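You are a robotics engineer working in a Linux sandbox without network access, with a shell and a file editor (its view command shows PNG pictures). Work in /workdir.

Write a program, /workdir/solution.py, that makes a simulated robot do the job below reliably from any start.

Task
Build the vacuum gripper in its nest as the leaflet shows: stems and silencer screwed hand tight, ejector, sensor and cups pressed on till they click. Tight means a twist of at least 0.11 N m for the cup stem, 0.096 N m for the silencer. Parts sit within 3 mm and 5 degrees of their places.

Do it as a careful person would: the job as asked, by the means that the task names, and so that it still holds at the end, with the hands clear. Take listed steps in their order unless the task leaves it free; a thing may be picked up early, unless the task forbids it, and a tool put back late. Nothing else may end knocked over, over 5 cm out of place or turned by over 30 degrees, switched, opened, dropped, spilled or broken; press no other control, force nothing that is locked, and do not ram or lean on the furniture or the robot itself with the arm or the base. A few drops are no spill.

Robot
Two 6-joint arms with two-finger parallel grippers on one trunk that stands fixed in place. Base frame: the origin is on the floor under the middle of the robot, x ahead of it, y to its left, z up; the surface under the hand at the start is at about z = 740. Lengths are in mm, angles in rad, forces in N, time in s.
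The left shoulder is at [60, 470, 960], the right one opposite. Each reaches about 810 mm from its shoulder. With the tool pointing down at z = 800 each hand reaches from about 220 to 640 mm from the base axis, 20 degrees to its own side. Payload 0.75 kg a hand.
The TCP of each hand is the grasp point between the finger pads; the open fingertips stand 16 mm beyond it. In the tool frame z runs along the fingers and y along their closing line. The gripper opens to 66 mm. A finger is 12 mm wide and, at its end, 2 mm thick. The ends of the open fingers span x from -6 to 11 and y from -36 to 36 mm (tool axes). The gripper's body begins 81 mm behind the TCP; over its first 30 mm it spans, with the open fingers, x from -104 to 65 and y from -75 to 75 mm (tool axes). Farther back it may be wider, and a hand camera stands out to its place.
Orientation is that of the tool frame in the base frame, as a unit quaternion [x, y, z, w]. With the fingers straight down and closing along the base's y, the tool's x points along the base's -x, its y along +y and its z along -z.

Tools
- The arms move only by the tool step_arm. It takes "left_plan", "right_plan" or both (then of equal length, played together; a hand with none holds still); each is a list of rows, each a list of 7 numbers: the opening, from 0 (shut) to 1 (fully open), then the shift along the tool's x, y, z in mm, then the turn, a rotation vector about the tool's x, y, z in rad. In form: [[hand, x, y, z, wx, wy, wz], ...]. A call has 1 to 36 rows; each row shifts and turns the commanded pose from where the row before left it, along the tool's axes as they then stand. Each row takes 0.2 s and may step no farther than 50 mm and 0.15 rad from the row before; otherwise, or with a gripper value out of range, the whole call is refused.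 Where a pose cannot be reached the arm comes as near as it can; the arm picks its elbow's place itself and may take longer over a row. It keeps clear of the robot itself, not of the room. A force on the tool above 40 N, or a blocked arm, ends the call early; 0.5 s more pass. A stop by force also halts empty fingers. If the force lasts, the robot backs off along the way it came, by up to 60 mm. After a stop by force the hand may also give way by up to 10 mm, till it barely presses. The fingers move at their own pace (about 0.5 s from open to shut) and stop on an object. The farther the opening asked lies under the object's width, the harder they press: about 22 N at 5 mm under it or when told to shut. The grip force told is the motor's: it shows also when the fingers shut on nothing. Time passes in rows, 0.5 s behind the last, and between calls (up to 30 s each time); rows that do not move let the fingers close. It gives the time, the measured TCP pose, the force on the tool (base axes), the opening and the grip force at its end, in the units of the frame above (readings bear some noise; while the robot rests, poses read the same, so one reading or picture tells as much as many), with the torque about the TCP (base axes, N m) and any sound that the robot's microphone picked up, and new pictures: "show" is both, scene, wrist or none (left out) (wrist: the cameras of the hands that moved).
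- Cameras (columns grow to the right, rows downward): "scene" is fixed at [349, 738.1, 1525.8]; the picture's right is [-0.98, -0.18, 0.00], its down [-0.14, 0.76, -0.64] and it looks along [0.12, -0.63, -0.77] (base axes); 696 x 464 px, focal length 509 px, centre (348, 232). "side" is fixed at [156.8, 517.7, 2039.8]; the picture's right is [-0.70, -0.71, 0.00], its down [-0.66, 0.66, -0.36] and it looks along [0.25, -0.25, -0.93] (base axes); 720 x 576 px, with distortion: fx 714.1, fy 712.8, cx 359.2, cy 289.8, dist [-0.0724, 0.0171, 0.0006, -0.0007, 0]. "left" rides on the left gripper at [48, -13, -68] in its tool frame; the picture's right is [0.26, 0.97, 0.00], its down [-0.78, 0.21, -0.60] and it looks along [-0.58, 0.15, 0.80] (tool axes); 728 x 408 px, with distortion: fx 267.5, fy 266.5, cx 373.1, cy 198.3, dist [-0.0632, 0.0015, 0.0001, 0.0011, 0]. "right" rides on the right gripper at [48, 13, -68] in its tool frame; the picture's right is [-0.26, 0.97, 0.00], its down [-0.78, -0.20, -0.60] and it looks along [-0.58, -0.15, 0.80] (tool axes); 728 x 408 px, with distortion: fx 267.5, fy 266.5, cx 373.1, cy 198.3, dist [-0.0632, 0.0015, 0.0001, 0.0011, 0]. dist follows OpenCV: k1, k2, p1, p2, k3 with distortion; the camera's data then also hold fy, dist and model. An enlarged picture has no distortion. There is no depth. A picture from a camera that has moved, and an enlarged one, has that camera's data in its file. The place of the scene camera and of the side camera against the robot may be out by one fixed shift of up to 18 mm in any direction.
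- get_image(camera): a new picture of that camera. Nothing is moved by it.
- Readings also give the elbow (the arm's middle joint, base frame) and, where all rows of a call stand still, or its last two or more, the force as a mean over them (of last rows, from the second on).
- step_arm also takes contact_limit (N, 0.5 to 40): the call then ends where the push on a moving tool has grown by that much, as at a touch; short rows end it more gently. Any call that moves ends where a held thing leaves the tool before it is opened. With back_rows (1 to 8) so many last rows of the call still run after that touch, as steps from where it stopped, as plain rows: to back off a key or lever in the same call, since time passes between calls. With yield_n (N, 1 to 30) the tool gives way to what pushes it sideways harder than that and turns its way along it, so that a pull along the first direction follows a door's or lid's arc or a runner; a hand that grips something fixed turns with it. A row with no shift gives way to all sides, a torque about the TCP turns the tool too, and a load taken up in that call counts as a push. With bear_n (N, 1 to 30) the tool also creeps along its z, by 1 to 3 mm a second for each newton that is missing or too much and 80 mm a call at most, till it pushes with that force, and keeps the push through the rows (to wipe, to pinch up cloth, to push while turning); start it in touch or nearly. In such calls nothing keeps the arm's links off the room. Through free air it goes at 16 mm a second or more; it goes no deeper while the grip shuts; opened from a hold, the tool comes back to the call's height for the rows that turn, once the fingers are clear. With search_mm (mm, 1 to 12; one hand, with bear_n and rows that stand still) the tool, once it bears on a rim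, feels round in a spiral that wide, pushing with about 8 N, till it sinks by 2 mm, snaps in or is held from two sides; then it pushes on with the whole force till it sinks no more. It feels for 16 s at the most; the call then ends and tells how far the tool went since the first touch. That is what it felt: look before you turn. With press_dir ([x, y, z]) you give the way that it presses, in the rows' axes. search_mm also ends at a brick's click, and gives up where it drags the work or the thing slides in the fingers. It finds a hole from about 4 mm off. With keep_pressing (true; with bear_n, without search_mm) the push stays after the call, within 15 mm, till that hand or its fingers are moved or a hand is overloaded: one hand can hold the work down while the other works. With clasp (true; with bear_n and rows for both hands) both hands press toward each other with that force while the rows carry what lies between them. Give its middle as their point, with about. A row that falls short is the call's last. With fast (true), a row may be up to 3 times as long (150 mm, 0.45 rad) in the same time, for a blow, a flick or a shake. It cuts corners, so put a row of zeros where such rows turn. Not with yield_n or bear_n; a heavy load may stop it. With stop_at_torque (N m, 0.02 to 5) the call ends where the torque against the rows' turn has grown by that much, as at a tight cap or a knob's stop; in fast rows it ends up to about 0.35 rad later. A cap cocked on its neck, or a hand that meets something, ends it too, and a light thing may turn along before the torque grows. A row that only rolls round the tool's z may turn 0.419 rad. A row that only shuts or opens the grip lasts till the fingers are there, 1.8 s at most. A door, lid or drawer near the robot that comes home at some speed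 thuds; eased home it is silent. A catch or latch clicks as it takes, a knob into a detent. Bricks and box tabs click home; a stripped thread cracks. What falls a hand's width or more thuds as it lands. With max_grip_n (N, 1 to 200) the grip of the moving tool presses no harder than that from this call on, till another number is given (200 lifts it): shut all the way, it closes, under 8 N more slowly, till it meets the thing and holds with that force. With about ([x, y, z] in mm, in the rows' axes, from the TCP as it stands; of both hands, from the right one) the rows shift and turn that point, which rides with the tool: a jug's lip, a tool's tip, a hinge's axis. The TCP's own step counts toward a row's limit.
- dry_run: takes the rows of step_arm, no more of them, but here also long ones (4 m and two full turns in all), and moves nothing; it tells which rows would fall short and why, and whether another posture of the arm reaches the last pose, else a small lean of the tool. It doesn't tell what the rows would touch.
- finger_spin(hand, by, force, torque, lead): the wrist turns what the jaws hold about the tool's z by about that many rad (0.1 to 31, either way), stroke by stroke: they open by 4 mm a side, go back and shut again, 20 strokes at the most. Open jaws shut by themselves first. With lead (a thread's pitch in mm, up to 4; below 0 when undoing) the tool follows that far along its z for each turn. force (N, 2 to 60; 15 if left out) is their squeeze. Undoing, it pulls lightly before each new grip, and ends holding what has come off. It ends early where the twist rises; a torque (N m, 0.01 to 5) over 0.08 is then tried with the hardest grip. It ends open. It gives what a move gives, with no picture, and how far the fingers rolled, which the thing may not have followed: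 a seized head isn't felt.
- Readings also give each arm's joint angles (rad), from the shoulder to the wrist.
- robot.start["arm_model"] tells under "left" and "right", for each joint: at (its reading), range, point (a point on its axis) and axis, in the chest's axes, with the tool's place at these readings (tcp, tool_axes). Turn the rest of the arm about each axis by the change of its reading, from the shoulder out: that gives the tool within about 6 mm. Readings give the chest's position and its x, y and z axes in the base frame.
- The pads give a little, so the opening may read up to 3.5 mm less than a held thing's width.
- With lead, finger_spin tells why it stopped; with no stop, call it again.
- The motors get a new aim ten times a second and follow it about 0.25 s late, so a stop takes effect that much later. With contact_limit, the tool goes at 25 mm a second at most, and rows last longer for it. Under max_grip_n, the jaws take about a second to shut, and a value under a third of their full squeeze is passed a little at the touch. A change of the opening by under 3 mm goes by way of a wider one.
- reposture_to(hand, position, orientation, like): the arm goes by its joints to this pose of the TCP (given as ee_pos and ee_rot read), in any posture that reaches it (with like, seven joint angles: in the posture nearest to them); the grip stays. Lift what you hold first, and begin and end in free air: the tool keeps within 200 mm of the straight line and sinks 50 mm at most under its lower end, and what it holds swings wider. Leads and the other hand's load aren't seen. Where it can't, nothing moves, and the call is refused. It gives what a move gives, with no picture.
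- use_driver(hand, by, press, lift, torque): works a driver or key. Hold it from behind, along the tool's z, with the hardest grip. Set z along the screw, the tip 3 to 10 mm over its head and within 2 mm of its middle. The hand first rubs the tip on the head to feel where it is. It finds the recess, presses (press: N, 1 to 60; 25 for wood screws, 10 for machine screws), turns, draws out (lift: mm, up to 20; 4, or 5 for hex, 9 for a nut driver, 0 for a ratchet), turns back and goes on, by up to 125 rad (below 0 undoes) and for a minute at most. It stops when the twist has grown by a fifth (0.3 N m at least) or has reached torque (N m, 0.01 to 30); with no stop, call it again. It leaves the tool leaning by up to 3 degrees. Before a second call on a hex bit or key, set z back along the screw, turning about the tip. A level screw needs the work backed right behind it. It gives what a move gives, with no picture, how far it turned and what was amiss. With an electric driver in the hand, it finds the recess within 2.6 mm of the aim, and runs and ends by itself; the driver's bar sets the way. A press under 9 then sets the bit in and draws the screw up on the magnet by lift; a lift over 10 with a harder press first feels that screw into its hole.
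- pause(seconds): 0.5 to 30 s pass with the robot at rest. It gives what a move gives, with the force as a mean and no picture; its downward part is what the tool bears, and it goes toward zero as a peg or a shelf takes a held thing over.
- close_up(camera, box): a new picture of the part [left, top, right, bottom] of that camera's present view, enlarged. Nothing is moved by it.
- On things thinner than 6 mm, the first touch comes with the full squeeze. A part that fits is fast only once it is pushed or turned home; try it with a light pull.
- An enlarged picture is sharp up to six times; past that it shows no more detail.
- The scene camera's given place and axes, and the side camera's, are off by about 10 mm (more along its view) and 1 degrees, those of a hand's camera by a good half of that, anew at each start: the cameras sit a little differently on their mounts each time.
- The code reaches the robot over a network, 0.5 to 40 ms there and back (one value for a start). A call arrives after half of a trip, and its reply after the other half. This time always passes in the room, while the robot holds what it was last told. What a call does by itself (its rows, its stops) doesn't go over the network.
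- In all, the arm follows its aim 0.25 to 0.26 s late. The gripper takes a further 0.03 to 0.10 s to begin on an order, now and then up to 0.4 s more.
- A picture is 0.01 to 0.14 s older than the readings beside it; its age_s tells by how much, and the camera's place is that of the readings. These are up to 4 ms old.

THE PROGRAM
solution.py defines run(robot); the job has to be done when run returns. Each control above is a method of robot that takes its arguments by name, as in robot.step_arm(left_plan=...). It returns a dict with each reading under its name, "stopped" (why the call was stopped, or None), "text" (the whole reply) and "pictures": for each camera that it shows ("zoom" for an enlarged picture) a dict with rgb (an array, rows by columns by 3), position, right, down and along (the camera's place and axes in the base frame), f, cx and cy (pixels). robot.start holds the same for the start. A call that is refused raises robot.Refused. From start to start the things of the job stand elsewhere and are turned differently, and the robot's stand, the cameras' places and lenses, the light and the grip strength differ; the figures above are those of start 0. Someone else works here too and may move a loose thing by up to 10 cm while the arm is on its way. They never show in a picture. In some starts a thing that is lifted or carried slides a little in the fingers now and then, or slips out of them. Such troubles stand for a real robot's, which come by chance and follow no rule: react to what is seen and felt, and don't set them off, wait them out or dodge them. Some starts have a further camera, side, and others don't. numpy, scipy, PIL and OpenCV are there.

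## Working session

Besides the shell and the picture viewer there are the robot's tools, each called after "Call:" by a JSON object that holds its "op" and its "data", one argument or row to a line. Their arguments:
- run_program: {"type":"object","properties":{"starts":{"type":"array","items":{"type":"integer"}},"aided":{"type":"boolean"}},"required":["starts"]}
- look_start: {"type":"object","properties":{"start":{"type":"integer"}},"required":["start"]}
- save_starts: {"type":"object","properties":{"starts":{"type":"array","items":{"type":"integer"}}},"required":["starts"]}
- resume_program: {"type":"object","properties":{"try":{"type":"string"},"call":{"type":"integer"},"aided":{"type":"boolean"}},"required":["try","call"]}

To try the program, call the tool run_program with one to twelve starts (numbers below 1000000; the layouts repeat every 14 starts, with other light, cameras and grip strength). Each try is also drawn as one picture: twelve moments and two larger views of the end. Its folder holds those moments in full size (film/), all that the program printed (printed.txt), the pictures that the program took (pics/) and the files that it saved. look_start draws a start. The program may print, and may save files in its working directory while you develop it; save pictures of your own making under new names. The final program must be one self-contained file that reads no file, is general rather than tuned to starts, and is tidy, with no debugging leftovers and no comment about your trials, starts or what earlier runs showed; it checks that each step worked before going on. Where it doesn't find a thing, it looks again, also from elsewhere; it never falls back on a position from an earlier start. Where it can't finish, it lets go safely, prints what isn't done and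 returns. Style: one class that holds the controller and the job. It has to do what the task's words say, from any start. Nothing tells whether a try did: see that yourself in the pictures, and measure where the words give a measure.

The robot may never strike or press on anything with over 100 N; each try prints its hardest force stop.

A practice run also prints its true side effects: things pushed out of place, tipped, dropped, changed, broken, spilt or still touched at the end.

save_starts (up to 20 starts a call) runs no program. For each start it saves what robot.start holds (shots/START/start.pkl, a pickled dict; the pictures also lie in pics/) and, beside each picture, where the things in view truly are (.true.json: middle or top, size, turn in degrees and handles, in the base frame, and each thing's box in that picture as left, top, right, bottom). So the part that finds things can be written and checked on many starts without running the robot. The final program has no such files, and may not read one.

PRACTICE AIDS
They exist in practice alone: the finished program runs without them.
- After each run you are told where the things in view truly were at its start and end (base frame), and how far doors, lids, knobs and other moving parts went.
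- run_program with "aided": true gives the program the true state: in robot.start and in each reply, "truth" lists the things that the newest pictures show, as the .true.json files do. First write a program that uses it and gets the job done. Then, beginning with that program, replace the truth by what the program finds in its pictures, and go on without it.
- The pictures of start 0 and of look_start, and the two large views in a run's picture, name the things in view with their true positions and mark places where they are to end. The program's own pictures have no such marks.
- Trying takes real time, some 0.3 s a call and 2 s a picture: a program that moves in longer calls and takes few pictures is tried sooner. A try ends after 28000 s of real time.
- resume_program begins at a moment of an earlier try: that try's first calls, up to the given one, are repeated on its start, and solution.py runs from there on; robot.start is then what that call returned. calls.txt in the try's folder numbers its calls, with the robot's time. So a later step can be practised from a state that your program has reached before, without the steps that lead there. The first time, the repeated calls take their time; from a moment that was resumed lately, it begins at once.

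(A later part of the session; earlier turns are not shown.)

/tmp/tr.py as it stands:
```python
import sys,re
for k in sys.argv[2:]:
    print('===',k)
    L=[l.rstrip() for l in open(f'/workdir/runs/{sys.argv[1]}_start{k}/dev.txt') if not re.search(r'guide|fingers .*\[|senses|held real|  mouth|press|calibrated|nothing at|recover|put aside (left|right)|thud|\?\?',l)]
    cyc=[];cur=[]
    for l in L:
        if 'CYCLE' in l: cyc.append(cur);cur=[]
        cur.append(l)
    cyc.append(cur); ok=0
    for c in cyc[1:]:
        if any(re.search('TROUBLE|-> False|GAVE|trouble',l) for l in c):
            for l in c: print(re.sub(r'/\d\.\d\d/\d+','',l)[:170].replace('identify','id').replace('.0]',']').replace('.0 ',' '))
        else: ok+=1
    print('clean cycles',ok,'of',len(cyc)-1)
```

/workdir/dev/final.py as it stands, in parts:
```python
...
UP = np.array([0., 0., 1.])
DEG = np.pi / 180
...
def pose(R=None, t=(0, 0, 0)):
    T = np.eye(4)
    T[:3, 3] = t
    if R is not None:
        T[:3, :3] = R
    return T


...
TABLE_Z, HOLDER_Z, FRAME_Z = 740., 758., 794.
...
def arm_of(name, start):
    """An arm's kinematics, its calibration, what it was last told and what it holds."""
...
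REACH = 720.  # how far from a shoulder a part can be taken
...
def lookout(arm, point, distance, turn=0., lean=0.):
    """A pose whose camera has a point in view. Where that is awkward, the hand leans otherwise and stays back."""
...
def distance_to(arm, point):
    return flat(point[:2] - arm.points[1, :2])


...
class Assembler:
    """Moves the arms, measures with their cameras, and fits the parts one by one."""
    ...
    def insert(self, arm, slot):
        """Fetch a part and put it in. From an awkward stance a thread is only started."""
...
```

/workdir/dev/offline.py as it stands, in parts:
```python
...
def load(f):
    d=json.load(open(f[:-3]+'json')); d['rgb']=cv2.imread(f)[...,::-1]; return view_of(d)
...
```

```bash
cd /workdir; python3 /tmp/tr.py 049 1 7 11 3 | cut -c1-175
```

```text
=== 1
#163 t232 CYCLE sensor real 315
#167 t235  id left sensor [501.3 311.3 773] sens:0.25 sensor 0.23 [502.4 320.3 751.2] tilt 52 head 112 [593, 185, 749] y7 t90 z[738, 761]
#177 t254  id left sensor [684.4 -433.8 773] sens:0.42 sensor 0.42 [668.7 -413.8 791.8] tilt 156 head 90 [593, 185, 749] y7 t90 z[738, 761]
#184 t266  id left sensor [222.2 -25.3 773] sens:0.00 sensor 0.00 [234.5 -4.4 787.2] tilt 60 head 180 [593, 185, 749] y7 t90 z[738, 761]
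#193 t284  id right sensor [196.8 83.5 773] sens:0.02 sensor 0.02 [187.4 95 756] tilt 31 head -42 [593, 185, 749] y7 t90 z[738, 761]
#199 t300  id left sensor [435.1 -498.9 773] sens:0.33 sensor 0.33 [413.3 -422.6 792.3] tilt 20 head -90 [593, 185, 749] y7 t90 z[738, 761]
#206 t313  id left sensor [590.1 879.1 773] sens:0.26 sensor 0.26 [578.2 844.8 789.8] tilt 63 head 1 [593, 185, 749] y7 t90 z[738, 761]
#226 t341  id left sensor [407.7 877.7 773] sens:0.26 sensor 0.26 [398.2 858.5 783.3] tilt 127 head -179 [593, 185, 749] y7 t90 z[738, 761]
#232 t354  id right sensor [699.5 -503.3 773] sens:0.47 sensor 0.47 [742 -512.7 750.9] tilt 111 head -22 [593, 185, 749] y7 t90 z[738, 761]
#235 t370  again sens:0.33 sensor 0.34 [756.9 -522.7 754] tilt 105 head 12 [593, 185, 749] y7 t90 z[738, 761]
#241 t380  id left sensor [588.8 235.6 773] sens:0.28 sensor 0.28 [604.2 201.1 753.2] tilt 139 head 91 [593, 185, 749] y7 t90 z[738, 761]
#245 t393  id left sensor [334.2 1044.2 773] sens:0.16 sensor 0.16 [334 1087.9 758.4] tilt 64 head -75 [593, 185, 749] y7 t90 z[738, 761]
#246 t393  id left sensor [277.2 1044 773] sens:0.16 sensor 0.16 [273.8 1086.5 759] tilt 64 head -105 [593, 185, 749] y7 t90 z[738, 761]
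#270 t431  id right sensor [497.6 -273.1 773] sens:0.31 sensor 0.31 [517.3 -252.5 752] tilt 60 head -65 [593, 185, 749] y7 t90 z[738, 761]
#270 t431 TROUBLE no sensor is found within reach
#276 t445  id left sensor [501.5 310 773] sens:0.28 sensor 0.28 [501.6 318.2 751.1] tilt 65 head 99 [593, 185, 749] y7 t90 z[738, 761]
#286 t465  id left sensor [688.4 -433.1 773] sens:0.35 sensor 0.35 [688.8 -436.6 781.6] tilt 156 head 90 [593, 185, 749] y7 t90 z[738, 761]
#301 t489  id right sensor [197 84.1 773] sens:0.03 sensor 0.03 [190.8 101.5 754.2] tilt 59 head 179 [593, 185, 749] y7 t90 z[738, 761]
#307 t504  id left sensor [435.8 -500.7 773] sens:0.15 sensor 0.15 [449.2 -546 753.8] tilt 70 head 93 [593, 185, 749] y7 t90 z[738, 761]
#314 t519  id left sensor [589.5 880.7 773] sens:0.27 sensor 0.27 [577.6 846.3 789.6] tilt 64 head 1 [593, 185, 749] y7 t90 z[738, 761]
#334 t546  id left sensor [407.1 885.6 773] sens:0.24 sensor 0.24 [411.9 899 764.8] tilt 127 head -179 [593, 185, 749] y7 t90 z[738, 761]
#340 t559  id right sensor [690.6 -501.5 773] sens:0.49 sensor 0.49 [716.3 -504 757.3] tilt 19 head -17 [593, 185, 749] y7 t90 z[738, 761]
#343 t573  again sens:0.27 sensor 0.27 [705.1 -522.7 753] tilt 42 head -56 [593, 185, 749] y7 t90 z[738, 761]
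#349 t582  id left sensor [496 463.3 773] sens:0.25 sensor 0.25 [506.5 457.3 748.3] tilt 94 head -171 [593, 185, 749] y7 t90 z[738, 761]
#350 t582  id left sensor [589.5 231.4 773] sens:0.28 sensor 0.28 [600.8 202.7 753] tilt 138 head 91 [593, 185, 749] y7 t90 z[738, 761]
#354 t604  id left sensor [304.4 1042.5 773] sens:0.12 sensor 0.12 [305.9 1060.8 754.8] tilt 31 head -159 [593, 185, 749] y7 t90 z[738, 761]
#375 t631  id right sensor [509.9 -274 773] sens:0.39 sensor 0.39 [487.3 -310.1 816.1] tilt 140 head -107 [593, 185, 749] y7 t90 z[738, 761]
#379 t644  id right sensor [496 -275.4 773] sens:0.51 sensor 0.51 [501.8 -270.3 778.5] tilt 142 head -107 [593, 185, 749] y7 t90 z[738, 761]
#382 t660  again sens:0.38 sensor 0.38 [535.7 -265.1 781.3] tilt 123 head -108 [593, 185, 749] y7 t90 z[738, 761]
#382 t660 TROUBLE no sensor is found within reach
#400 t687  id left sensor [544.7 201.7 773] sens:0.32 sensor 0.32 [546 201.3 781.5] tilt 106 head -180 [593, 185, 749] y7 t90 z[738, 761]
#401 t687  id left sensor [491.9 825 773] sens:0.16 sensor 0.15 [497.2 880.4 757.3] tilt 109 head 128 [593, 185, 749] y7 t90 z[738, 761]
#405 t712  id left sensor [216.6 500 773] sens:0.00 sensor 0.00 [235.3 465.4 817.3] tilt 180 head 0 [593, 185, 749] y7 t90 z[738, 761]
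#422 t740  id left sensor [207.4 -52.3 773] sens:0.27 sensor 0.27 [199.7 -39.8 782.7] tilt 91 head 0 [593, 185, 749] y7 t90 z[738, 761]
#423 t740  id left sensor [370.8 775.1 773] sens:0.25 sensor 0.25 [381 794.6 761.8] tilt 27 head 91 [593, 185, 749] y7 t90 z[738, 761]
#424 t740  id left sensor [409.5 796.2 773] sens:0.27 sensor 0.27 [375.2 719.9 805.6] tilt 53 head 0 [593, 185, 749] y7 t90 z[738, 761]
#442 t787  id right sensor [746.2 -504.4 773] sens:0.20 sensor 0.20 [773.7 -533.8 746] tilt 91 head 69 [593, 185, 749] y7 t90 z[738, 761]
#458 t816  id left sensor [477.4 494.1 773] sens:0.66 sensor 0.66 [474.8 487.5 749.5] tilt 86 head 99 [593, 185, 749] y7 t90 z[738, 761]
#461 t829  take left own 55 lean -0 turn 6
#464 t835  taken w 55.9 sens:0.25 None None [593, 185, 749] y7 t90 z[738, 761]
#464 t835 TROUBLE the sensor is not seen where it was
#464 t835 GAVE UP
clean cycles 8 of 9
=== 7
#53 t88 CYCLE silencer real 122
#57 t91  id left silencer [545.4 212.6 773] stem:0.19 sile:0.63 ejec:0.14 silencer 0.65 [553.2 207.2 746] tilt 89 head -19 [550, 208, 749] y71 t90 z[740, 758]
#57 t91  put aside -> False
#61 t112  id left silencer [444.6 184.1 773] stem:0.16 sile:0.51 ejec:0.14 silencer 0.51 [439.7 177.4 768.1] tilt 32 head 101 [550, 208, 749] y71 t90 z[740, 758]
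#64 t136  again stem:0.77 sile:0.43 ejec:0.43 stem 0.77 [439.1 184.2 770.5] tilt 0 head 0 [438, 183, 771] y-56 t0 z[750, 791]
#67 t143  id left silencer [579.1 369 773] stem:0.46 sile:0.49 ejec:0.83 ejector 0.83 [580.5 369 764.1] tilt 0 head 0 [550, 208, 749] y71 t90 z[740, 758]
#74 t151  id left silencer [385.2 263.7 773] stem:0.80 sile:0.42 stem 0.80 [386.2 263.2 770.9] tilt 0 head 0 [550, 208, 749] y71 t90 z[740, 758]
#75 t151  id left silencer [359.1 303.1 773] stem:0.79 sile:0.38 stem 0.79 [359.5 303.4 770.4] tilt 0 head 0 [550, 208, 749] y71 t90 z[740, 758]
#76 t151  id left silencer [411.5 223.8 773] stem:0.75 sile:0.31 stem 0.75 [411.9 223.8 770.8] tilt 0 head 0 [550, 208, 749] y71 t90 z[740, 758]
#77 t151  id left silencer [437.2 184.6 773] stem:0.67 sile:0.34 stem 0.67 [437.7 184.4 771.2] tilt 0 head 0 [550, 208, 749] y71 t90 z[740, 758]
#78 t151  id left silencer [576.9 369.1 773] stem:0.26 sile:0.30 ejec:0.89 ejector 0.89 [578.6 369.8 763.3] tilt 0 head 0 [550, 208, 749] y71 t90 z[740, 758]
#82 t161  id left silencer [579.8 369.5 773] stem:0.48 sile:0.44 ejec:0.89 ejector 0.89 [580.5 369.4 764.2] tilt 0 head 0 [550, 208, 749] y71 t90 z[740, 758]
#86 t168  id left silencer [578.7 367.3 773] stem:0.26 sile:0.37 ejec:0.93 ejector 0.93 [580 368.6 763.9] tilt 0 head 0 [550, 208, 749] y71 t90 z[740, 758]
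#90 t173  id left silencer [411.8 223.9 773] stem:0.83 sile:0.42 stem 0.83 [413 223.3 770.5] tilt 0 head 0 [550, 208, 749] y71 t90 z[740, 758]
#91 t173  id left silencer [385.8 263.2 773] stem:0.80 sile:0.39 stem 0.80 [386.6 263.2 770.4] tilt 0 head 0 [550, 208, 749] y71 t90 z[740, 758]
#92 t173  id left silencer [437.7 184.7 773] stem:0.77 sile:0.38 stem 0.77 [439.7 183.1 770.8] tilt 0 head 0 [550, 208, 749] y71 t90 z[740, 758]
#93 t173  id left silencer [359.3 303.3 773] stem:0.87 sile:0.59 stem 0.87 [360.3 303.1 769.9] tilt 0 head 0 [550, 208, 749] y71 t90 z[740, 758]
#97 t179  id left silencer [438.4 183.4 773] stem:0.86 sile:0.35 stem 0.86 [439.5 183.4 769.9] tilt 0 head 0 [550, 208, 749] y71 t90 z[740, 758]
#98 t179  id left silencer [412 223.1 773] stem:0.84 sile:0.31 stem 0.84 [412.9 223.6 770.2] tilt 0 head 0 [550, 208, 749] y71 t90 z[740, 758]
#99 t179  id left silencer [426.2 -596.9 773] stem:0.00 sile:0.00 ejec:0.00 stem 0.00 [425.6 -602.9 772.1] tilt 0 head 0 [550, 208, 749] y71 t90 z[740, 758]
#100 t179  id left silencer [577.4 367.2 773] stem:0.28 sile:0.27 ejec:0.95 ejector 0.95 [580 369.3 763.6] tilt 0 head 0 [550, 208, 749] y71 t90 z[740, 758]
#104 t187  id left silencer [359.3 304.5 773] stem:0.79 sile:0.34 stem 0.79 [360 303.3 770.9] tilt 0 head 0 [550, 208, 749] y71 t90 z[740, 758]
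#105 t187  id left silencer [385.6 264.7 773] stem:0.76 sile:0.33 stem 0.76 [386.4 263.5 771.4] tilt 0 head 0 [550, 208, 749] y71 t90 z[740, 758]
#106 t187  id left silencer [423.7 207.2 773] stem:0.13 sile:0.24 ejec:0.19 silencer 0.24 [423.4 205.1 753] tilt 145 head -52 [550, 208, 749] y71 t90 z[740, 758
#107 t187  id left silencer [577.5 369.5 773] stem:0.19 sile:0.27 ejec:0.87 ejector 0.87 [581.4 368.8 763.7] tilt 0 head 0 [550, 208, 749] y71 t90 z[740, 758]
#111 t215  id left silencer [358.2 303.5 773] stem:0.81 sile:0.41 stem 0.81 [359.9 303.5 770.7] tilt 0 head 0 [550, 208, 749] y71 t90 z[740, 758]
#112 t215  id left silencer [384.7 263.8 773] stem:0.77 sile:0.37 stem 0.77 [386.3 263.5 771.1] tilt 0 head 0 [550, 208, 749] y71 t90 z[740, 758]
#113 t215  id left silencer [411.1 223.9 773] stem:0.73 sile:0.38 stem 0.73 [412.8 223.5 771.4] tilt 0 head 0 [550, 208, 749] y71 t90 z[740, 758]
#114 t215  id left silencer [436.5 184.9 773] stem:0.72 sile:0.32 stem 0.72 [439.8 183.2 771.2] tilt 0 head 0 [550, 208, 749] y71 t90 z[740, 758]
#120 t226  id right silencer [433.9 186 773] stem:0.75 sile:0.57 stem 0.75 [433.3 187.5 772.4] tilt 0 head 0 [550, 208, 749] y71 t90 z[740, 758]
#121 t226  id right silencer [407.2 226.1 773] stem:0.69 sile:0.47 stem 0.69 [406.3 227.7 772.2] tilt 0 head 0 [550, 208, 749] y71 t90 z[740, 758]
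#122 t226  id right silencer [385.1 254.1 773] stem:0.36 sile:0.50 ejec:0.47 silencer 0.50 [393.6 190.1 814.2] tilt 60 head -76 [550, 208, 749] y71 t90 z[740, 758
#125 t255  again stem:0.78 sile:0.48 ejec:0.54 stem 0.78 [381.8 265.9 771] tilt 0 head 0 [385, 263, 771] y-56 t0 z[750, 791]
#131 t270  id left silencer [436.5 183.1 773] stem:0.78 sile:0.34 stem 0.78 [439.1 183.4 770.9] tilt 0 head 0 [550, 208, 749] y71 t90 z[740, 758]
#132 t270  id left silencer [410.3 222.8 773] stem:0.82 sile:0.39 stem 0.82 [412.5 223.6 770.7] tilt 0 head 0 [550, 208, 749] y71 t90 z[740, 758]
#133 t270  id left silencer [383.9 262.3 773] stem:0.80 sile:0.38 stem 0.80 [385.7 263.6 771.1] tilt 0 head 0 [550, 208, 749] y71 t90 z[740, 758]
#134 t270  id left silencer [357.6 301.8 773] stem:0.73 sile:0.23 stem 0.73 [359.1 303.8 770.8] tilt 0 head 0 [550, 208, 749] y71 t90 z[740, 758]
#135 t270  id left silencer [576.5 367.8 773] stem:0.23 sile:0.20 ejec:0.94 ejector 0.94 [579.3 369.9 764.2] tilt 0 head 0 [550, 208, 749] y71 t90 z[740, 758]
#139 t278  id left silencer [360.5 304.9 773] stem:0.74 sile:0.39 stem 0.74 [359.6 303 771.7] tilt 0 head 0 [550, 208, 749] y71 t90 z[740, 758]
#140 t278  id left silencer [522.9 225.6 773] stem:0.10 sile:0.38 ejec:0.18 silencer 0.38 [537 214.2 750.1] tilt 126 head -26 [550, 208, 749] y71 t90 z[740, 758
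#143 t308  again stem:0.17 sile:0.70 ejec:0.18 silencer 0.68 [551.2 206.9 747.8] tilt 89 head -18 [550, 208, 749] y71 t90 z[740, 758]
#143 t308  put aside -> False
#154 t329  id left silencer [579.2 370.5 773] stem:0.25 sile:0.33 ejec:0.94 ejector 0.94 [580.2 369.8 765] tilt 0 head 0 [550, 208, 749] y71 t90 z[740, 758]
#163 t339  id right silencer [432.5 184.7 773] stem:0.72 sile:0.36 stem 0.72 [434.7 188.2 771.5] tilt 0 head 0 [550, 208, 749] y71 t90 z[740, 758]
#164 t339  id right silencer [405.4 224.8 773] stem:0.73 sile:0.35 stem 0.73 [407 227.1 772.1] tilt 0 head 0 [550, 208, 749] y71 t90 z[740, 758]
#165 t339  id right silencer [378.8 264.3 773] stem:0.75 sile:0.38 stem 0.75 [380.1 266.5 772.2] tilt 0 head 0 [550, 208, 749] y71 t90 z[740, 758]
#166 t339  id right silencer [352.5 304.3 773] stem:0.73 sile:0.35 stem 0.73 [353.2 305.9 772.3] tilt 0 head 0 [550, 208, 749] y71 t90 z[740, 758]
#167 t339  id right silencer [572.1 371.8 773] stem:0.30 sile:0.26 ejec:0.89 ejector 0.89 [572.6 372.3 766.1] tilt 0 head 0 [550, 208, 749] y71 t90 z[740, 758]
#173 t350  id left silencer [372.8 285.7 773] stem:0.23 sile:0.31 ejec:0.24 silencer 0.31 [388 266.3 750.5] tilt 129 head -55 [550, 208, 749] y71 t90 z[740, 758
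#182 t380  id right silencer [527 166 773] stem:0.00 sile:0.00 ejec:0.00 stem 0.00 [528 169.5 772.1] tilt 0 head 0 [550, 208, 749] y71 t90 z[740, 758]
#183 t380  id right silencer [571.9 371.5 773] stem:0.00 sile:0.00 ejec:0.00 stem 0.00 [573.8 374.9 772.4] tilt 0 head 0 [550, 208, 749] y71 t90 z[740, 758]
#187 t386  id right silencer [519.5 167.6 773] stem:0.11 sile:0.44 ejec:0.19 silencer 0.44 [546 214 750.8] tilt 88 head -22 [550, 208, 749] y71 t90 z[740, 758
#188 t386  id right silencer [580.2 373.1 773] stem:0.00 sile:0.00 ejec:0.00 silencer 0.00 [607 419.2 751.5] tilt 61 head 84 [550, 208, 749] y71 t90 z[740, 758]
#188 t386 TROUBLE the hand cannot look there
#194 t422  id left silencer [541.1 213.9 773] stem:0.17 sile:0.61 ejec:0.22 silencer 0.61 [550.2 208.7 751.4] tilt 91 head -19 [550, 208, 749] y71 t90 z[740, 758]
#197 t448  again stem:0.13 sile:0.70 ejec:0.16 silencer 0.70 [550.8 208.3 749.2] tilt 90 head -18 [550, 208, 749] y71 t90 z[740, 758]
#197 t448  put aside -> False
#201 t457  id left silencer [444.5 184.5 773] stem:0.17 sile:0.33 ejec:0.12 silencer 0.33 [445.4 193.1 788] tilt 144 head -24 [550, 208, 749] y71 t90 z[740, 758
#202 t457  id left silencer [579.4 369.3 773] stem:0.48 sile:0.47 ejec:0.83 ejector 0.83 [580.9 367.4 762.4] tilt 0 head 0 [550, 208, 749] y71 t90 z[740, 758]
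#209 t486  id left silencer [385.3 264.1 773] stem:0.82 sile:0.36 stem 0.82 [386.4 263.5 771] tilt 0 head 0 [550, 208, 749] y71 t90 z[740, 758]
#210 t486  id left silencer [359.3 303.4 773] stem:0.78 sile:0.29 stem 0.78 [359.7 303.6 770.3] tilt 0 head 0 [550, 208, 749] y71 t90 z[740, 758]
#211 t486  id left silencer [411.6 224.2 773] stem:0.73 sile:0.32 stem 0.73 [412.1 224.1 771] tilt 0 head 0 [550, 208, 749] y71 t90 z[740, 758]
#212 t486  id left silencer [437.3 185.1 773] stem:0.68 sile:0.34 stem 0.68 [438.4 184.3 770.8] tilt 0 head 0 [550, 208, 749] y71 t90 z[740, 758]
#213 t486  id left silencer [577 369.4 773] stem:0.25 sile:0.26 ejec:0.90 ejector 0.90 [578.9 370.1 764] tilt 0 head 0 [550, 208, 749] y71 t90 z[740, 758]
#217 t494  id left silencer [579.9 368.9 773] stem:0.47 sile:0.44 ejec:0.88 ejector 0.88 [580 369.6 764] tilt 0 head 0 [550, 208, 749] y71 t90 z[740, 758]
#221 t499  id left silencer [411.9 224 773] stem:0.84 sile:0.28 stem 0.84 [412.7 223.6 770.4] tilt 0 head 0 [550, 208, 749] y71 t90 z[740, 758]
#222 t499  id left silencer [385.9 263.5 773] stem:0.82 sile:0.40 stem 0.82 [386.4 263.5 770.2] tilt 0 head 0 [550, 208, 749] y71 t90 z[740, 758]
#223 t499  id left silencer [437.8 184.8 773] stem:0.80 sile:0.39 stem 0.80 [439.4 183.2 770.3] tilt 0 head 0 [550, 208, 749] y71 t90 z[740, 758]
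#224 t499  id left silencer [359.4 303.4 773] stem:0.87 sile:0.58 stem 0.87 [360 303.5 770.2] tilt 0 head 0 [550, 208, 749] y71 t90 z[740, 758]
#228 t505  id left silencer [579.1 367.2 773] stem:0.23 sile:0.40 ejec:0.92 ejector 0.92 [580.3 369 764.4] tilt 0 head 0 [550, 208, 749] y71 t90 z[740, 758]
#232 t510  id left silencer [438.6 183.2 773] stem:0.85 sile:0.28 stem 0.85 [439.3 183.4 770.7] tilt 0 head 0 [550, 208, 749] y71 t90 z[740, 758]
< truncated lines 117-320 >
...725  put aside -> False
#508 t731  id left stem [437.9 395.3 773] stem:0.85 sile:0.32 stem 0.85 [438.8 395.6 771.3] tilt 0 head 0 [423, 403, 771] y-64 t0 z[750, 791]
#508 t731  take left own 35 lean 35 turn 68
#517 t744  taken w 20.8 stem:0.71 stem:0.73 [0.2 0.2 0.9 -0.7 0.2 0.5] [0.1 -0.5 0.1] [426, 402, 825] y-64 t2 z[805, 846]
#520 t749 DROPPED stem f 0.50 [521.6 204.4 876]
#556 t794 CYCLE sensor real 1111
#560 t797  id left sensor [646.3 138.8 773] sens:0.69 sensor 0.69 [663.2 116.9 748] tilt 90 head 81 [651, 128, 749] y-9 t90 z[736, 762]
#560 t797  put aside -> False
#570 t820  id left sensor [369.8 15.3 773] sens:0.26 sensor 0.26 [371.6 20.1 784.6] tilt 32 head 163 [651, 128, 749] y-9 t90 z[736, 762]
#571 t820  id left sensor [377.4 76.2 773] sens:0.28 sensor 0.28 [390.5 74 750.1] tilt 180 head 0 [651, 128, 749] y-9 t90 z[736, 762]
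#572 t820  id left sensor [435.1 -219.5 773] sens:0.31 sensor 0.31 [445.5 -244.5 763] tilt 180 head 0 [651, 128, 749] y-9 t90 z[736, 762]
#573 t820  id left sensor [629.6 117.1 773] sens:0.69 sensor 0.69 [661.2 118.7 750.9] tilt 90 head 81 [651, 128, 749] y-9 t90 z[736, 762]
#573 t820  put aside -> False
#577 t863  id left sensor [369.6 17.8 773] sens:0.29 sensor 0.31 [376.9 13.3 754.6] tilt 148 head -37 [651, 128, 749] y-9 t90 z[736, 762]
#578 t863  id left sensor [377.8 83 773] sens:0.58 sensor 0.58 [391.6 74.9 755.5] tilt 155 head -31 [651, 128, 749] y-9 t90 z[736, 762]
#581 t885  again sens:0.47 sensor 0.47 [381.8 69.4 754.4] tilt 147 head -118 [651, 128, 749] y-9 t90 z[736, 762]
#584 t891  id left sensor [436 -215.4 773] sens:0.25 sensor 0.25 [422.8 -178.7 803.5] tilt 93 head 96 [651, 128, 749] y-9 t90 z[736, 762]
#588 t902  id left sensor [453 -210.8 773] sens:0.39 sensor 0.39 [460.7 -150.9 813.8] tilt 57 head 88 [651, 128, 749] y-9 t90 z[736, 762]
#594 t918  id right sensor [433.2 -260.5 773] sens:0.21 sensor 0.21 [440.2 -262.5 760.5] tilt 0 head 0 [651, 128, 749] y-9 t90 z[736, 762]
#595 t918  id right sensor [457.9 279 773] sens:0.00 sensor 0.00 [457.6 277.9 768] tilt 0 head 0 [651, 128, 749] y-9 t90 z[736, 762]
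#601 t935  id left sensor [386.7 86.4 773] sens:0.29 sensor 0.29 [386.9 82.4 775.5] tilt 180 head 0 [651, 128, 749] y-9 t90 z[736, 762]
#613 t955  id right sensor [642.9 91.2 773] sens:0.58 sensor 0.58 [662.7 119.7 746.1] tilt 89 head 81 [651, 128, 749] y-9 t90 z[736, 762]
#616 t972  again sens:0.65 sensor 0.65 [663 116.4 750.4] tilt 89 head 81 [651, 128, 749] y-9 t90 z[736, 762]
#616 t972  put aside -> False
#622 t984  id left sensor [448 -180.7 773] sens:0.42 sensor 0.42 [447.4 -186.8 770.9] tilt 120 head -112 [651, 128, 749] y-9 t90 z[736, 762]
#628 t1001  id right sensor [436.9 -239.7 773] sens:0.27 sensor 0.27 [444 -242.5 772.9] tilt 28 head 131 [651, 128, 749] y-9 t90 z[736, 762]
#629 t1001  id right sensor [673.5 -479.7 773] sens:0.18 sensor 0.18 [715.5 -506.2 758] tilt 83 head 170 [651, 128, 749] y-9 t90 z[736, 762]
#635 t1027  id left sensor [373.9 86.7 773] sens:0.32 sensor 0.32 [391.2 75.1 754.2] tilt 180 head 0 [651, 128, 749] y-9 t90 z[736, 762]
#636 t1027  id left sensor [367.1 23.2 773] sens:0.27 sensor 0.27 [386.9 7.1 747.7] tilt 71 head 159 [651, 128, 749] y-9 t90 z[736, 762]
#637 t1027  id left sensor [432 -212.1 773] sens:0.28 sensor 0.28 [444.4 -240.7 747.9] tilt 110 head -15 [651, 128, 749] y-9 t90 z[736, 762]
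#638 t1027  id left sensor [404 -441.6 773] sens:0.21 sensor 0.21 [419.7 -499.5 750.9] tilt 113 head -112 [651, 128, 749] y-9 t90 z[736, 762]
#642 t1061  id left sensor [374.4 98.7 773] sens:0.29 sensor 0.29 [385.6 77.6 756.6] tilt 118 head -3 [651, 128, 749] y-9 t90 z[736, 762]
#643 t1061  id left sensor [368.5 28 773] sens:0.37 sensor 0.37 [377.6 12.9 751.2] tilt 128 head -67 [651, 128, 749] y-9 t90 z[736, 762]
#649 t1085  id right sensor [364.9 -7 773] sens:0.22 sensor 0.22 [378.4 4.2 755] tilt 151 head 110 [651, 128, 749] y-9 t90 z[736, 762]
#650 t1085  id right sensor [375.2 54.9 773] sens:0.28 sensor 0.27 [379.5 74.5 759.7] tilt 54 head -68 [651, 128, 749] y-9 t90 z[736, 762]
#651 t1085  id right sensor [426.6 -242 773] sens:0.32 sensor 0.32 [392.7 -227.1 818.7] tilt 0 head 0 [651, 128, 749] y-9 t90 z[736, 762]
#657 t1117  id left sensor [384.4 108.5 773] sens:0.30 sensor 0.30 [388.7 74.2 752.9] tilt 61 head 62 [651, 128, 749] y-9 t90 z[736, 762]
#658 t1117  id left sensor [377.9 55.5 773] sens:0.25 sensor 0.29 [380.3 36.9 754.5] tilt 33 head -83 [651, 128, 749] y-9 t90 z[736, 762]
#669 t1148  id left sensor [627.4 161.2 773] sens:0.72 sensor 0.72 [664.7 120.6 750.7] tilt 90 head 81 [651, 128, 749] y-9 t90 z[736, 762]
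#669 t1148  put aside -> False
#675 t1168  id right sensor [424.9 -258.6 773] sens:0.18 sensor 0.18 [442.5 -252.8 752.7] tilt 116 head -137 [651, 128, 749] y-9 t90 z[736, 762]
#676 t1168  id right sensor [363.7 -19 773] sens:0.30 sensor 0.30 [368.8 -4.5 753.2] tilt 128 head 68 [651, 128, 749] y-9 t90 z[736, 762]
#682 t1192  id left sensor [440.8 1051.4 773] sens:0.16 sensor 0.16 [447.3 1093.8 759] tilt 65 head -110 [651, 128, 749] y-9 t90 z[736, 762]
#704 t1220  id right sensor [423 -267.7 773] sens:0.21 sensor 0.22 [439.4 -249 756.7] tilt 118 head -15 [651, 128, 749] y-9 t90 z[736, 762]
#705 t1220  id right sensor [185.4 -170.9 773] sens:0.27 sensor 0.27 [180.1 -153.2 758.4] tilt 98 head -1 [651, 128, 749] y-9 t90 z[736, 762]
#709 t1241  id right sensor [563.7 -302.1 773] sens:0.25 sensor 0.25 [569.3 -275.6 752.4] tilt 134 head -101 [651, 128, 749] y-9 t90 z[736, 762]
#716 t1256  id right sensor [419.8 -279.8 773] sens:0.25 sensor 0.21 [443.1 -254.4 754.7] tilt 149 head -136 [651, 128, 749] y-9 t90 z[736, 762]
#716 t1256 TROUBLE no sensor is found within reach
#722 t1271  id left sensor [635.8 152 773] sens:0.67 sensor 0.67 [655.3 122.3 746] tilt 89 head 81 [651, 128, 749] y-9 t90 z[736, 762]
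#722 t1271  put aside -> False
#726 t1290  id left sensor [487.1 346 773] sens:0.15 sensor 0.15 [482.5 346.4 750.2] tilt 83 head -60 [651, 128, 749] y-9 t90 z[736, 762]
#727 t1290  id left sensor [479.5 386.1 773] sens:0.06 sensor 0.05 [480.1 381.2 752.4] tilt 120 head 88 [651, 128, 749] y-9 t90 z[736, 762]
#734 t1320  id left sensor [368.9 14.3 773] sens:0.27 sensor 0.27 [364.9 15.3 787.5] tilt 29 head 115 [651, 128, 749] y-9 t90 z[736, 762]
#735 t1320  id left sensor [377.7 75.9 773] sens:0.28 sensor 0.28 [391.1 74 749.9] tilt 180 head 0 [651, 128, 749] y-9 t90 z[736, 762]
#736 t1320  id left sensor [435.5 -220 773] sens:0.26 sensor 0.26 [444.4 -244.7 759.6] tilt 120 head -31 [651, 128, 749] y-9 t90 z[736, 762]
#737 t1320  id left sensor [630.2 116.3 773] sens:0.72 sensor 0.72 [661.9 117.8 751.3] tilt 90 head 81 [651, 128, 749] y-9 t90 z[736, 762]
#737 t1320  put aside -> False
#741 t1375  id left sensor [368.2 20.8 773] sens:0.31 sensor 0.31 [376.8 13.4 754.7] tilt 149 head -41 [651, 128, 749] y-9 t90 z[736, 762]
#742 t1375  id left sensor [377.6 83.2 773] sens:0.51 sensor 0.51 [391.5 74.6 755.8] tilt 157 head -29 [651, 128, 749] y-9 t90 z[736, 762]
#745 t1403  again sens:0.37 sensor 0.37 [385.6 71.5 755.8] tilt 157 head -75 [651, 128, 749] y-9 t90 z[736, 762]
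#748 t1410  id left sensor [436.4 -215.8 773] sens:0.28 sensor 0.28 [449 -252.9 753.5] tilt 116 head -33 [651, 128, 749] y-9 t90 z[736, 762]
#752 t1425  id left sensor [452.4 -210.5 773] sens:0.36 sensor 0.36 [459.2 -171.9 800] tilt 57 head 87 [651, 128, 749] y-9 t90 z[736, 762]
#756 t1438  id left sensor [476.7 343.5 773] sens:0.50 sensor 0.50 [471 346.1 781] tilt 98 head -64 [651, 128, 749] y-9 t90 z[736, 762]
#759 t1452  again sens:0.32 sensor 0.32 [473.7 341.5 763] tilt 96 head 116 [651, 128, 749] y-9 t90 z[736, 762]
#762 t1459  id left sensor [498.9 436.3 773] sens:0.18 sensor 0.18 [492.5 423.7 800.5] tilt 160 head 7 [651, 128, 749] y-9 t90 z[736, 762]
#763 t1459  id left sensor [722.5 -424.7 773] sens:0.00 sensor 0.00 [722 -423.2 768] tilt 0 head 0 [651, 128, 749] y-9 t90 z[736, 762]
#773 t1481  id left sensor [385.9 85.5 773] sens:0.31 sensor 0.31 [386.1 81.3 759.4] tilt 180 head 0 [651, 128, 749] y-9 t90 z[736, 762]
#774 t1481  id left sensor [374.7 26.3 773] sens:0.27 sensor 0.27 [372.5 36 819.2] tilt 150 head 70 [651, 128, 749] y-9 t90 z[736, 762]
#780 t1515  id right sensor [643.8 93.8 773] sens:0.59 sensor 0.59 [663.2 120.2 746] tilt 89 head 81 [651, 128, 749] y-9 t90 z[736, 762]
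#783 t1535  again sens:0.62 sensor 0.62 [663.3 116.2 749.7] tilt 89 head 81 [651, 128, 749] y-9 t90 z[736, 762]
#783 t1535  put aside -> False
#789 t1549  id left sensor [596.8 336.4 773] sens:0.39 sensor 0.39 [594.7 349.2 751.9] tilt 62 head 15 [651, 128, 749] y-9 t90 z[736, 762]
#790 t1549  id left sensor [453.9 -205.9 773] sens:0.29 sensor 0.29 [445.9 -240.9 754.3] tilt 124 head -93 [651, 128, 749] y-9 t90 z[736, 762]
#794 t1578  id left sensor [384.1 109.6 773] sens:0.31 sensor 0.31 [388.1 76.4 754.2] tilt 61 head 62 [651, 128, 749] y-9 t90 z[736, 762]
#795 t1578  id left sensor [377.6 57 773] sens:0.30 sensor 0.30 [374.1 62.2 781.5] tilt 123 head -83 [651, 128, 749] y-9 t90 z[736, 762]
#801 t1609  id right sensor [436.5 -239.8 773] sens:0.35 sensor 0.35 [444.2 -248.7 762.2] tilt 180 head 0 [651, 128, 749] y-9 t90 z[736, 762]
#802 t1609  id right sensor [660.7 -479.2 773] sens:0.26 sensor 0.26 [696.2 -508.5 749.6] tilt 90 head -139 [651, 128, 749] y-9 t90 z[736, 762]
#808 t1640  id left sensor [374.9 99.5 773] sens:0.32 sensor 0.32 [387.2 76 754.3] tilt 117 head -2 [651, 128, 749] y-9 t90 z[736, 762]
#809 t1640  id left sensor [369.3 28.2 773] sens:0.27 sensor 0.27 [365.8 34.7 775.7] tilt 120 head -32 [651, 128, 749] y-9 t90 z[736, 762]
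#813 t1666  id left sensor [373.6 86.8 773] sens:0.37 sensor 0.37 [372.5 88.6 792.5] tilt 148 head -35 [651, 128, 749] y-9 t90 z[736, 762]
#814 t1666  id left sensor [367.2 21.6 773] sens:0.26 sensor 0.26 [377.4 14.1 752.1] tilt 126 head -31 [651, 128, 749] y-9 t90 z[736, 762]
#815 t1666  id left sensor [432.1 -212.8 773] sens:0.37 sensor 0.37 [435.4 -206.5 776.3] tilt 120 head -62 [651, 128, 749] y-9 t90 z[736, 762]
#816 t1666  id left sensor [415 -444.5 773] sens:0.51 sensor 0.51 [412.4 -438 786.9] tilt 157 head 89 [651, 128, 749] y-9 t90 z[736, 762]
#816 t1666 TROUBLE the hand cannot look there
#820 t1712  id left sensor [649.4 133.8 773] sens:0.57 sensor 0.57 [666.3 118 747.1] tilt 87 head 82 [651, 128, 749] y-9 t90 z[736, 762]
#823 t1727  again sens:0.75 sensor 0.75 [663.7 117 749.6] tilt 90 head 81 [651, 128, 749] y-9 t90 z[736, 762]
#823 t1727  put aside -> False
#833 t1743  id left sensor [364.7 13.4 773] sens:0.18 sensor 0.18 [371.9 7.4 755.1] tilt 151 head -27 [651, 128, 749] y-9 t90 z[736, 762]
#834 t1743  id left sensor [373 70.1 773] sens:0.29 sensor 0.29 [384 77.4 750.9] tilt 126 head -158 [651, 128, 749] y-9 t90 z[736, 762]
#838 t1766  id left sensor [368.1 16.2 773] sens:0.25 sensor 0.25 [373.7 11.4 754.8] tilt 149 head -54 [651, 128, 749] y-9 t90 z[736, 762]
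#839 t1766  id left sensor [373.7 76.6 773] sens:0.26 sensor 0.26 [381.7 67.7 756.2] tilt 0 head 0 [651, 128, 749] y-9 t90 z[736, 762]
#840 t1766  id left sensor [625.4 117.5 773] sens:0.67 sensor 0.67 [662.6 116.8 747] tilt 90 head 80 [651, 128, 749] y-9 t90 z[736, 762]
#840 t1766  put aside -> False
#846 t1808  id right sensor [437.8 -264 773] sens:0.28 sensor 0.28 [441.1 -252.8 755] tilt 151 head -119 [651, 128, 749] y-9 t90 z[736, 762]
#847 t1808  id right sensor [634.7 77.3 773] sens:0.51 sensor 0.51 [659.9 118.8 748.3] tilt 90 head 80 [651, 128, 749] y-9 t90 z[736, 762]
#850 t1838  again sens:0.63 sensor 0.60 [663.3 116.4 749.5] tilt 89 head 81 [651, 128, 749] y-9 t90 z[736, 762]
#850 t1838  put aside -> False
#872 t1874  id left sensor [382.1 79.5 773] sens:0.24 sensor 0.24 [385.9 71.3 755.5] tilt 155 head -158 [651, 128, 749] y-9 t90 z[736, 762]
#873 t1874  id left sensor [371.7 17.5 773] sens:0.16 sensor 0.16 [381 5 749.6] tilt 103 head 162 [651, 128, 749] y-9 t90 z[736, 762]
#877 t1901  id left sensor [381.5 96.7 773] sens:0.24 sensor 0.25 [386.2 84.2 758.3] tilt 180 head 0 [651, 128, 749] y-9 t90 z[736, 762]
#878 t1901  id left sensor [379.2 34.9 773] sens:0.16 sensor 0.16 [386.8 8.7 752.3] tilt 128 head 122 [651, 128, 749] y-9 t90 z[736, 762]
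#879 t1901  id left sensor [216.3 504.4 773] sens:0.02 sensor 0.01 [213.7 527.7 764] tilt 150 head -0 [651, 128, 749] y-9 t90 z[736, 762]
#885 t1940  id right sensor [382.2 -15.4 773] sens:0.22 sensor 0.22 [374 3.4 754.6] tilt 148 head 19 [651, 128, 749] y-9 t90 z[736, 762]
#886 t1940  id right sensor [389.3 52.6 773] sens:0.23 sensor 0.23 [387.4 78.7 753.5] tilt 137 head 129 [651, 128, 749] y-9 t90 z[736, 762]
#892 t1973  id left sensor [370.4 81.4 773] sens:0.26 sensor 0.26 [378.5 71.2 756.9] tilt 0 head 0 [651, 128, 749] y-9 t90 z[736, 762]
#893 t1973  id left sensor [363.8 18.2 773] sens:0.23 sensor 0.23 [374.5 10.5 750.9] tilt 127 head -55 [651, 128, 749] y-9 t90 z[736, 762]
#899 t2004  id right sensor [454.1 -261.8 773] sens:0.23 sensor 0.23 [446.5 -252.9 755.2] tilt 152 head -48 [651, 128, 749] y-9 t90 z[736, 762]
#913 t2033  id right sensor [368.7 -13.9 773] sens:0.20 sensor 0.20 [378.1 4.8 754.8] tilt 150 head 122 [651, 128, 749] y-9 t90 z[736, 762]
#914 t2033  id right sensor [379.7 53.2 773] sens:0.22 sensor 0.22 [380.8 82 755] tilt 29 head -37 [651, 128, 749] y-9 t90 z[736, 762]
#920 t2063  id left sensor [373.6 104.8 773] sens:0.24 sensor 0.24 [390 76.4 754.9] tilt 58 head 85 [651, 128, 749] y-9 t90 z[736, 762]
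#929 t2086  id right sensor [368.4 -20.3 773] sens:0.29 sensor 0.29 [372.4 -0.8 752.5] tilt 129 head 77 [651, 128, 749] y-9 t90 z[736, 762]
#930 t2086  id right sensor [376.7 41.5 773] sens:0.28 sensor 0.28 [383.2 76.5 756] tilt 114 head 112 [651, 128, 749] y-9 t90 z[736, 762]
#931 t2086  id right sensor [581.8 -501.8 773] sens:0.21 sensor 0.21 [611.2 -526.7 749.8] tilt 120 head 89 [651, 128, 749] y-9 t90 z[736, 762]
#945 t2140  id right sensor [201.7 -222.2 773] sens:0.00 sensor 0.00 [219.3 -254.4 804.9] tilt 120 head 120 [651, 128, 749] y-9 t90 z[736, 762]
#951 t2159  id left sensor [463.8 460.2 773] sens:0.40 sensor 0.40 [490.8 463.3 756.4] tilt 125 head -129 [651, 128, 749] y-9 t90 z[736, 762]
#957 t2180  id right sensor [425.6 -271.1 773] sens:0.26 sensor 0.26 [442.9 -251.2 756.7] tilt 60 head -175 [651, 128, 749] y-9 t90 z[736, 762]
#958 t2180  id right sensor [364.7 -27.7 773] sens:0.19 sensor 0.19 [381.4 13.1 755.4] tilt 149 head -138 [651, 128, 749] y-9 t90 z[736, 762]
#962 t2207  id right sensor [446.6 -287.3 773] sens:0.29 sensor 0.29 [449.2 -249.6 748] tilt 98 head -166 [651, 128, 749] y-9 t90 z[736, 762]
#969 t2222  id right sensor [189.7 -334.9 773] sens:0.00 sensor 0.00 [182.8 -310.7 749] tilt 90 head 0 [651, 128, 749] y-9 t90 z[736, 762]
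#970 t2222  id right sensor [536.2 10 773] sens:0.00 sensor 0.00 [535.6 8.8 768] tilt 0 head 0 [651, 128, 749] y-9 t90 z[736, 762]
#970 t2222 TROUBLE no sensor is found within reach
#970 t2222 GAVE UP
clean cycles 13 of 16
```

```bash
cd /workdir; cat > /tmp/lk.py <<'E'
import sys,pickle; sys.path.insert(0,'/workdir/dev')
from final import *
st=pickle.load(open('/workdir/shots/0/start.pkl','rb'))
arms=[arm_of(n,st) for n in ('left','right')]
for a in arms: a.frame=pose(t=(524,150,FRAME_Z))
bad=[]
for p in Assembler.SEARCH:
    a=min(arms,key=lambda a:distance_to(a,p)-30*(a is arms[0]))
    for v in Assembler.VARIETY:
        try: lookout(a,p,290,v)
        except RuntimeError: bad.append((a.name,p[:2].tolist(),round(v/DEG)))
print('search',bad)
for a in arms:
    b1=[];b2=[]
    for x in range(175,780,60):
        for y in range(-1100,1101,70):
            p=np.array([x,y,HOLDER_Z])
            if distance_to(a,p)<REACH:
                try: lookout(a,p,290,0)
                except RuntimeError: b1.append((x,y))
                try: [lookout(a,p+15*UP,220,t*DEG,12*DEG) for t in (-75,-40,0,40,75)]
                except RuntimeError: b2.append((x,y))
    print(a.name,'find',b1,'again',b2)
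E
time python3 /tmp/lk.py; grep -n "def easy" -A12 dev/part1.py; grep -n "def fit_part" -A32 dev/part1.py; grep -n "def best_of" -A6 dev/part1.py
```

```text
search []
left find [] again []
right find [] again []
664:def easy(arm, T):
665-    """Whether the arm gets there well bent, with the wrist not straight and no joint at its stop."""
666-    q = solve(arm, T)
667-    to_stop = np.minimum(q - arm.limits[:, 0], arm.limits[:, 1] - q).min()
668-    return q[2] > .5 and q[4] > .35 and abs(q[3]) < 2.2 and to_stop > .1
669-
670-
671-def slack(arm, q):
672-    """How far beyond its command a joint comes to rest, for weight and friction: that band's middle and half width."""
673-    lever = -jacobian(arm, q)[2] / 1000
674-    low = np.array([-.003, .011 * lever[1], 0, -.0035, .03 * lever[4] - .002, -.0035])
675-    high = np.array([.003, .008 + .056 * lever[1], .014, .0035, .03 * lever[4] + .006, .003])
676-    return (low + high) / 2 + arm.trim, (high - low) / 2
436:def fit_part(view, kind, guess, doubt, blockers, reach, whole=False):
437-    """A part's pose in the camera's axes, from a guess and from where its colour lies; whole: with its spigot."""
438-    starts = [centred(view, kind.coloured, guess, kind.colour, reach)]
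439-    if np.linalg.norm(starts[0][:3, 3] - guess[:3, 3]) > .7:
440-        starts.append(guess)
441-    if whole and kind.body != kind.colour:
442-        starts.append(centred(view, kind.shapes, guess, kind.body, reach))
443-    return best_of(fit_pose(view, kind.whole if whole else kind.shapes, T @ pose(rot(UP * spin)), doubt, blockers)
444-                   for T in starts for spin in kind.spins)
445-
446-
447-# ---------------------------------------------------------------- the things of the job
448-# The frame's origin is the middle of its top; y points towards the ejector's hole.
449-# A part's origin is the middle of the face that it seats on, with z up.
450-
451-TABLE_Z, HOLDER_Z, FRAME_Z = 740., 758., 794.
452-CORNERS = [(49, -78), (49, 78), (-49, -78), (-49, 78)]
453-HOLES = {(0, 0): 5.4, (0, 43): 6.8, (0, -43): 4.6, **dict.fromkeys(CORNERS, 5.9)}
454-FRAME = [bar((-x, x), ys, (-18, 0), .6) for x, ys in ((64, (63, 93)), (64, (-93, -63)), (20, (-63, 63)))]
455-FRAME += [ring((*xy, 0), radius) for xy, radius in HOLES.items()]
456-PAD = np.array([3., 0., 11.])  # the middle of the fingertips, in the tool's axes
457-
458-
459-def kind_of(name, colour, shapes, radius, height, spigot, bore, grip, **more):
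460-    """A kind of part. It is held at the height grip with the point pad of the fingers, and its spigot (of the
461-    radius bore) enters at the height mouth over the frame. It is screwed to the twist tight, or pressed with up
462-    to force. middle is the height of its colour; slope is that of its axis when it lies on the table."""
463-    usual = dict(body=colour, coloured=shapes, middle=.5 * height, spins=[0], pad=PAD, seat=0, mouth=0,
464-                 tight=None, force=None, lean=0, slope=0, posts=[(radius + .5, height)],
465-                 hull=[lathed([(radius + 1, 0), (radius + 1, height + 1)])],
466-                 whole=shapes + [lathed([(bore - .5, -spigot), (bore, .5 - spigot), (bore, 0)])] if spigot else shapes)
467-    return Record(name=name, colour=colour, shapes=shapes, radius=radius, height=height, spigot=spigot, grip=grip,
468-                  **{**usual, **more})
416:def best_of(fits):
417-    return max(fits, key=lambda fit: fit.merit)
418-
419-
420-def centred(view, shapes, T, colour, reach):
421-    """T moved across the picture, by reach (mm) at most, to where the shapes best cover that colour."""
422-    scale = view.f[0] / T[2, 3]
real	0m1.898s
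user	0m1.814s
sys	0m0.100s
```

```bash
cd /workdir; python3 /tmp/tr.py 049 11 | grep -v " id " | cut -c1-170 | head -40; sed -n '/#28[0-9] /p' runs/049_start4/dev.txt | cut -c1-220; grep -E "^#(27[6-9]|28[0-9]) " runs/049_start4/moves.txt | cut -c1-170
```

```text
=== 11
#255 t382 CYCLE silencer real 556
#265 t416  again stem:0.27 sile:0.66 ejec:0.17 silencer 0.66 [579.9 251.6 767.7] tilt 180 head 0 [579, 245, 766] y72 t180 z[748, 785]
#265 t416  put aside -> False
#272 t448  again stem:0.21 sile:0.42 ejec:0.26 silencer 0.42 [605.7 482.4 794.7] tilt 117 head -120 [579, 245, 766] y72 t180 z[748, 785]
#289 t508  again stem:0.84 sile:0.38 ejec:0.53 stem 0.84 [487.7 353.6 770.1] tilt 0 head 0 [487, 348, 770] y-78 t0 z[750, 791]
#308 t595  take left own 0 lean 0 turn -28
#316 t628  taken w 20.3 sile:0.57 None None [579, 245, 766] y72 t180 z[748, 785]
#316 t628 TROUBLE the fingers missed the silencer
#332 t690  again stem:0.33 sile:0.71 ejec:0.29 silencer 0.71 [580.6 252 767.8] tilt 180 head 0 [579, 245, 766] y72 t180 z[748, 785]
#332 t690  put aside -> False
#362 t815  take left own 0 lean 0 turn 0
#372 t846  taken w 20.3 sile:0.54 None None [579, 245, 766] y72 t180 z[748, 785]
#372 t846 TROUBLE the fingers missed the silencer
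#384 t883  again stem:0.27 sile:0.67 ejec:0.21 silencer 0.67 [580.9 253.2 766.2] tilt 180 head 0 [579, 245, 766] y72 t180 z[748, 785]
#384 t883  put aside -> False
#401 t950  again stem:0.81 sile:0.41 ejec:0.54 stem 0.81 [466.4 362.8 779.3] tilt 0 head 0 [466, 357, 778] y100 t0 z[758, 799]
#408 t986  again stem:0.83 sile:0.41 ejec:0.52 stem 0.83 [466.7 360.9 777.4] tilt 0 head 0 [466, 357, 778] y100 t0 z[758, 799]
#443 t1160  again stem:0.27 sile:0.37 ejec:0.30 silencer 0.37 [608 454.5 785] tilt 113 head -148 [579, 245, 766] y72 t180 z[748, 785]
#454 t1210  take left own 0 lean 0 turn -1
#463 t1243  taken w 20.3 sile:0.45 None None [579, 245, 766] y72 t180 z[748, 785]
#463 t1243 TROUBLE the fingers missed the silencer
#463 t1243 GAVE UP
clean cycles 8 of 9
#287 t452  taken w 20.3 stem:0.64/2.22/336 stem:0.71/3.17/210 [1.0 -4.1 -0.0 -11.2 -7.5 20.7] [-0.7 1.2 -1.5] [562, 256, 787] y179 t99 z[769, 806]
#288 t454    !! step_arm None stopped in row 4 (left hand): the force on the tool passed its limit at 40 N (the readings are from after the stop); the commanded pose is now the measured one
#288 t454    check: the left arm stopped: stopped in row 4 (left hand): the force on the tool passed its limit at 40 N (the readings are from after the stop); the commanded pose is now the measured one [556.6 272.4 800.3
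#288 t454 TROUBLE the left arm stopped: stopped in row 4 (left hand): the force on the tool passed its limit at 40 N (the readings are from after the stop); the commanded pose is now the measured one
#288 t454 recover
#276 jump left 2.1s lag [3.2 10.5 4.6 -2.3 4.2 1.9] moved [-0.7 0.2 -1.0 -0.3 -1.1 -0.3] trim [-0.6 -0.7 0.4 -1.3 -0.0 0.0]
#277 travel take 26 want [-642.5 254.6 342.8 399.7 -692.0 1754.4] miss [-0.9 -1.8 5.8 4.1 -4.1 -5.5] tcp [-0.6 0.2 -0.4]
#279 move take 2 want [1.7 29.4 -7.6 -8.6 -12.4 -2.3] miss [-1.4 0.2 5.8 -2.3 -3.1 -4.1] tcp [-1.0 1.5 -1.8]
#280 move take 4 want [1.4 53.3 -4.4 18.0 -47.3 -22.6] miss [-1.2 3.4 4.0 -1.5 3.0 4.8] tcp [-2.4 1.4 -3.0]
#281 creep guide 1 want [0.0 0.0 0.0 10.8 -15.8 0.0] miss [-0.1 -0.2 -0.1 -4.5 -3.3 1.1] tcp [0.7 0.7 -0.1]
#282 creep guide 1 want [0.0 0.0 0.0 4.7 3.5 0.0] miss [0.3 -0.1 -0.2 4.0 1.9 -2.7] tcp [-0.3 -0.8 0.3]
#283 creep guide 1 want [0.0 3.4 0.0 0.0 0.0 0.0] miss [-0.4 3.7 -2.1 -3.8 1.7 2.8] tcp [-0.3 0.8 -1.7]
#284 creep guide 1 want [0.0 -2.7 0.0 0.0 0.0 0.0] miss [-0.0 2.5 -1.2 -0.0 1.7 0.2] tcp [-0.4 0.0 -1.0]
#285 grip take 3 want [0.0 -2.5 1.2 0.0 -1.7 -0.2] miss [0.0 1.7 -2.5 0.1 3.0 -0.1] tcp [-0.1 -0.2 -0.3]
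#286 rise take 8 want [0.4 -102.2 -8.6 -32.4 102.5 55.3] miss [0.4 29.6 -1.0 -8.3 -2.7 9.6] tcp [-3.6 2.1 -16.1]
#289 creep recove 3 want [0.0 0.0 0.0 0.0 0.0 0.0] miss [0.0 -0.4 -5.2 0.3 3.5 -1.2] tcp [1.0 -0.4 1.7]
```

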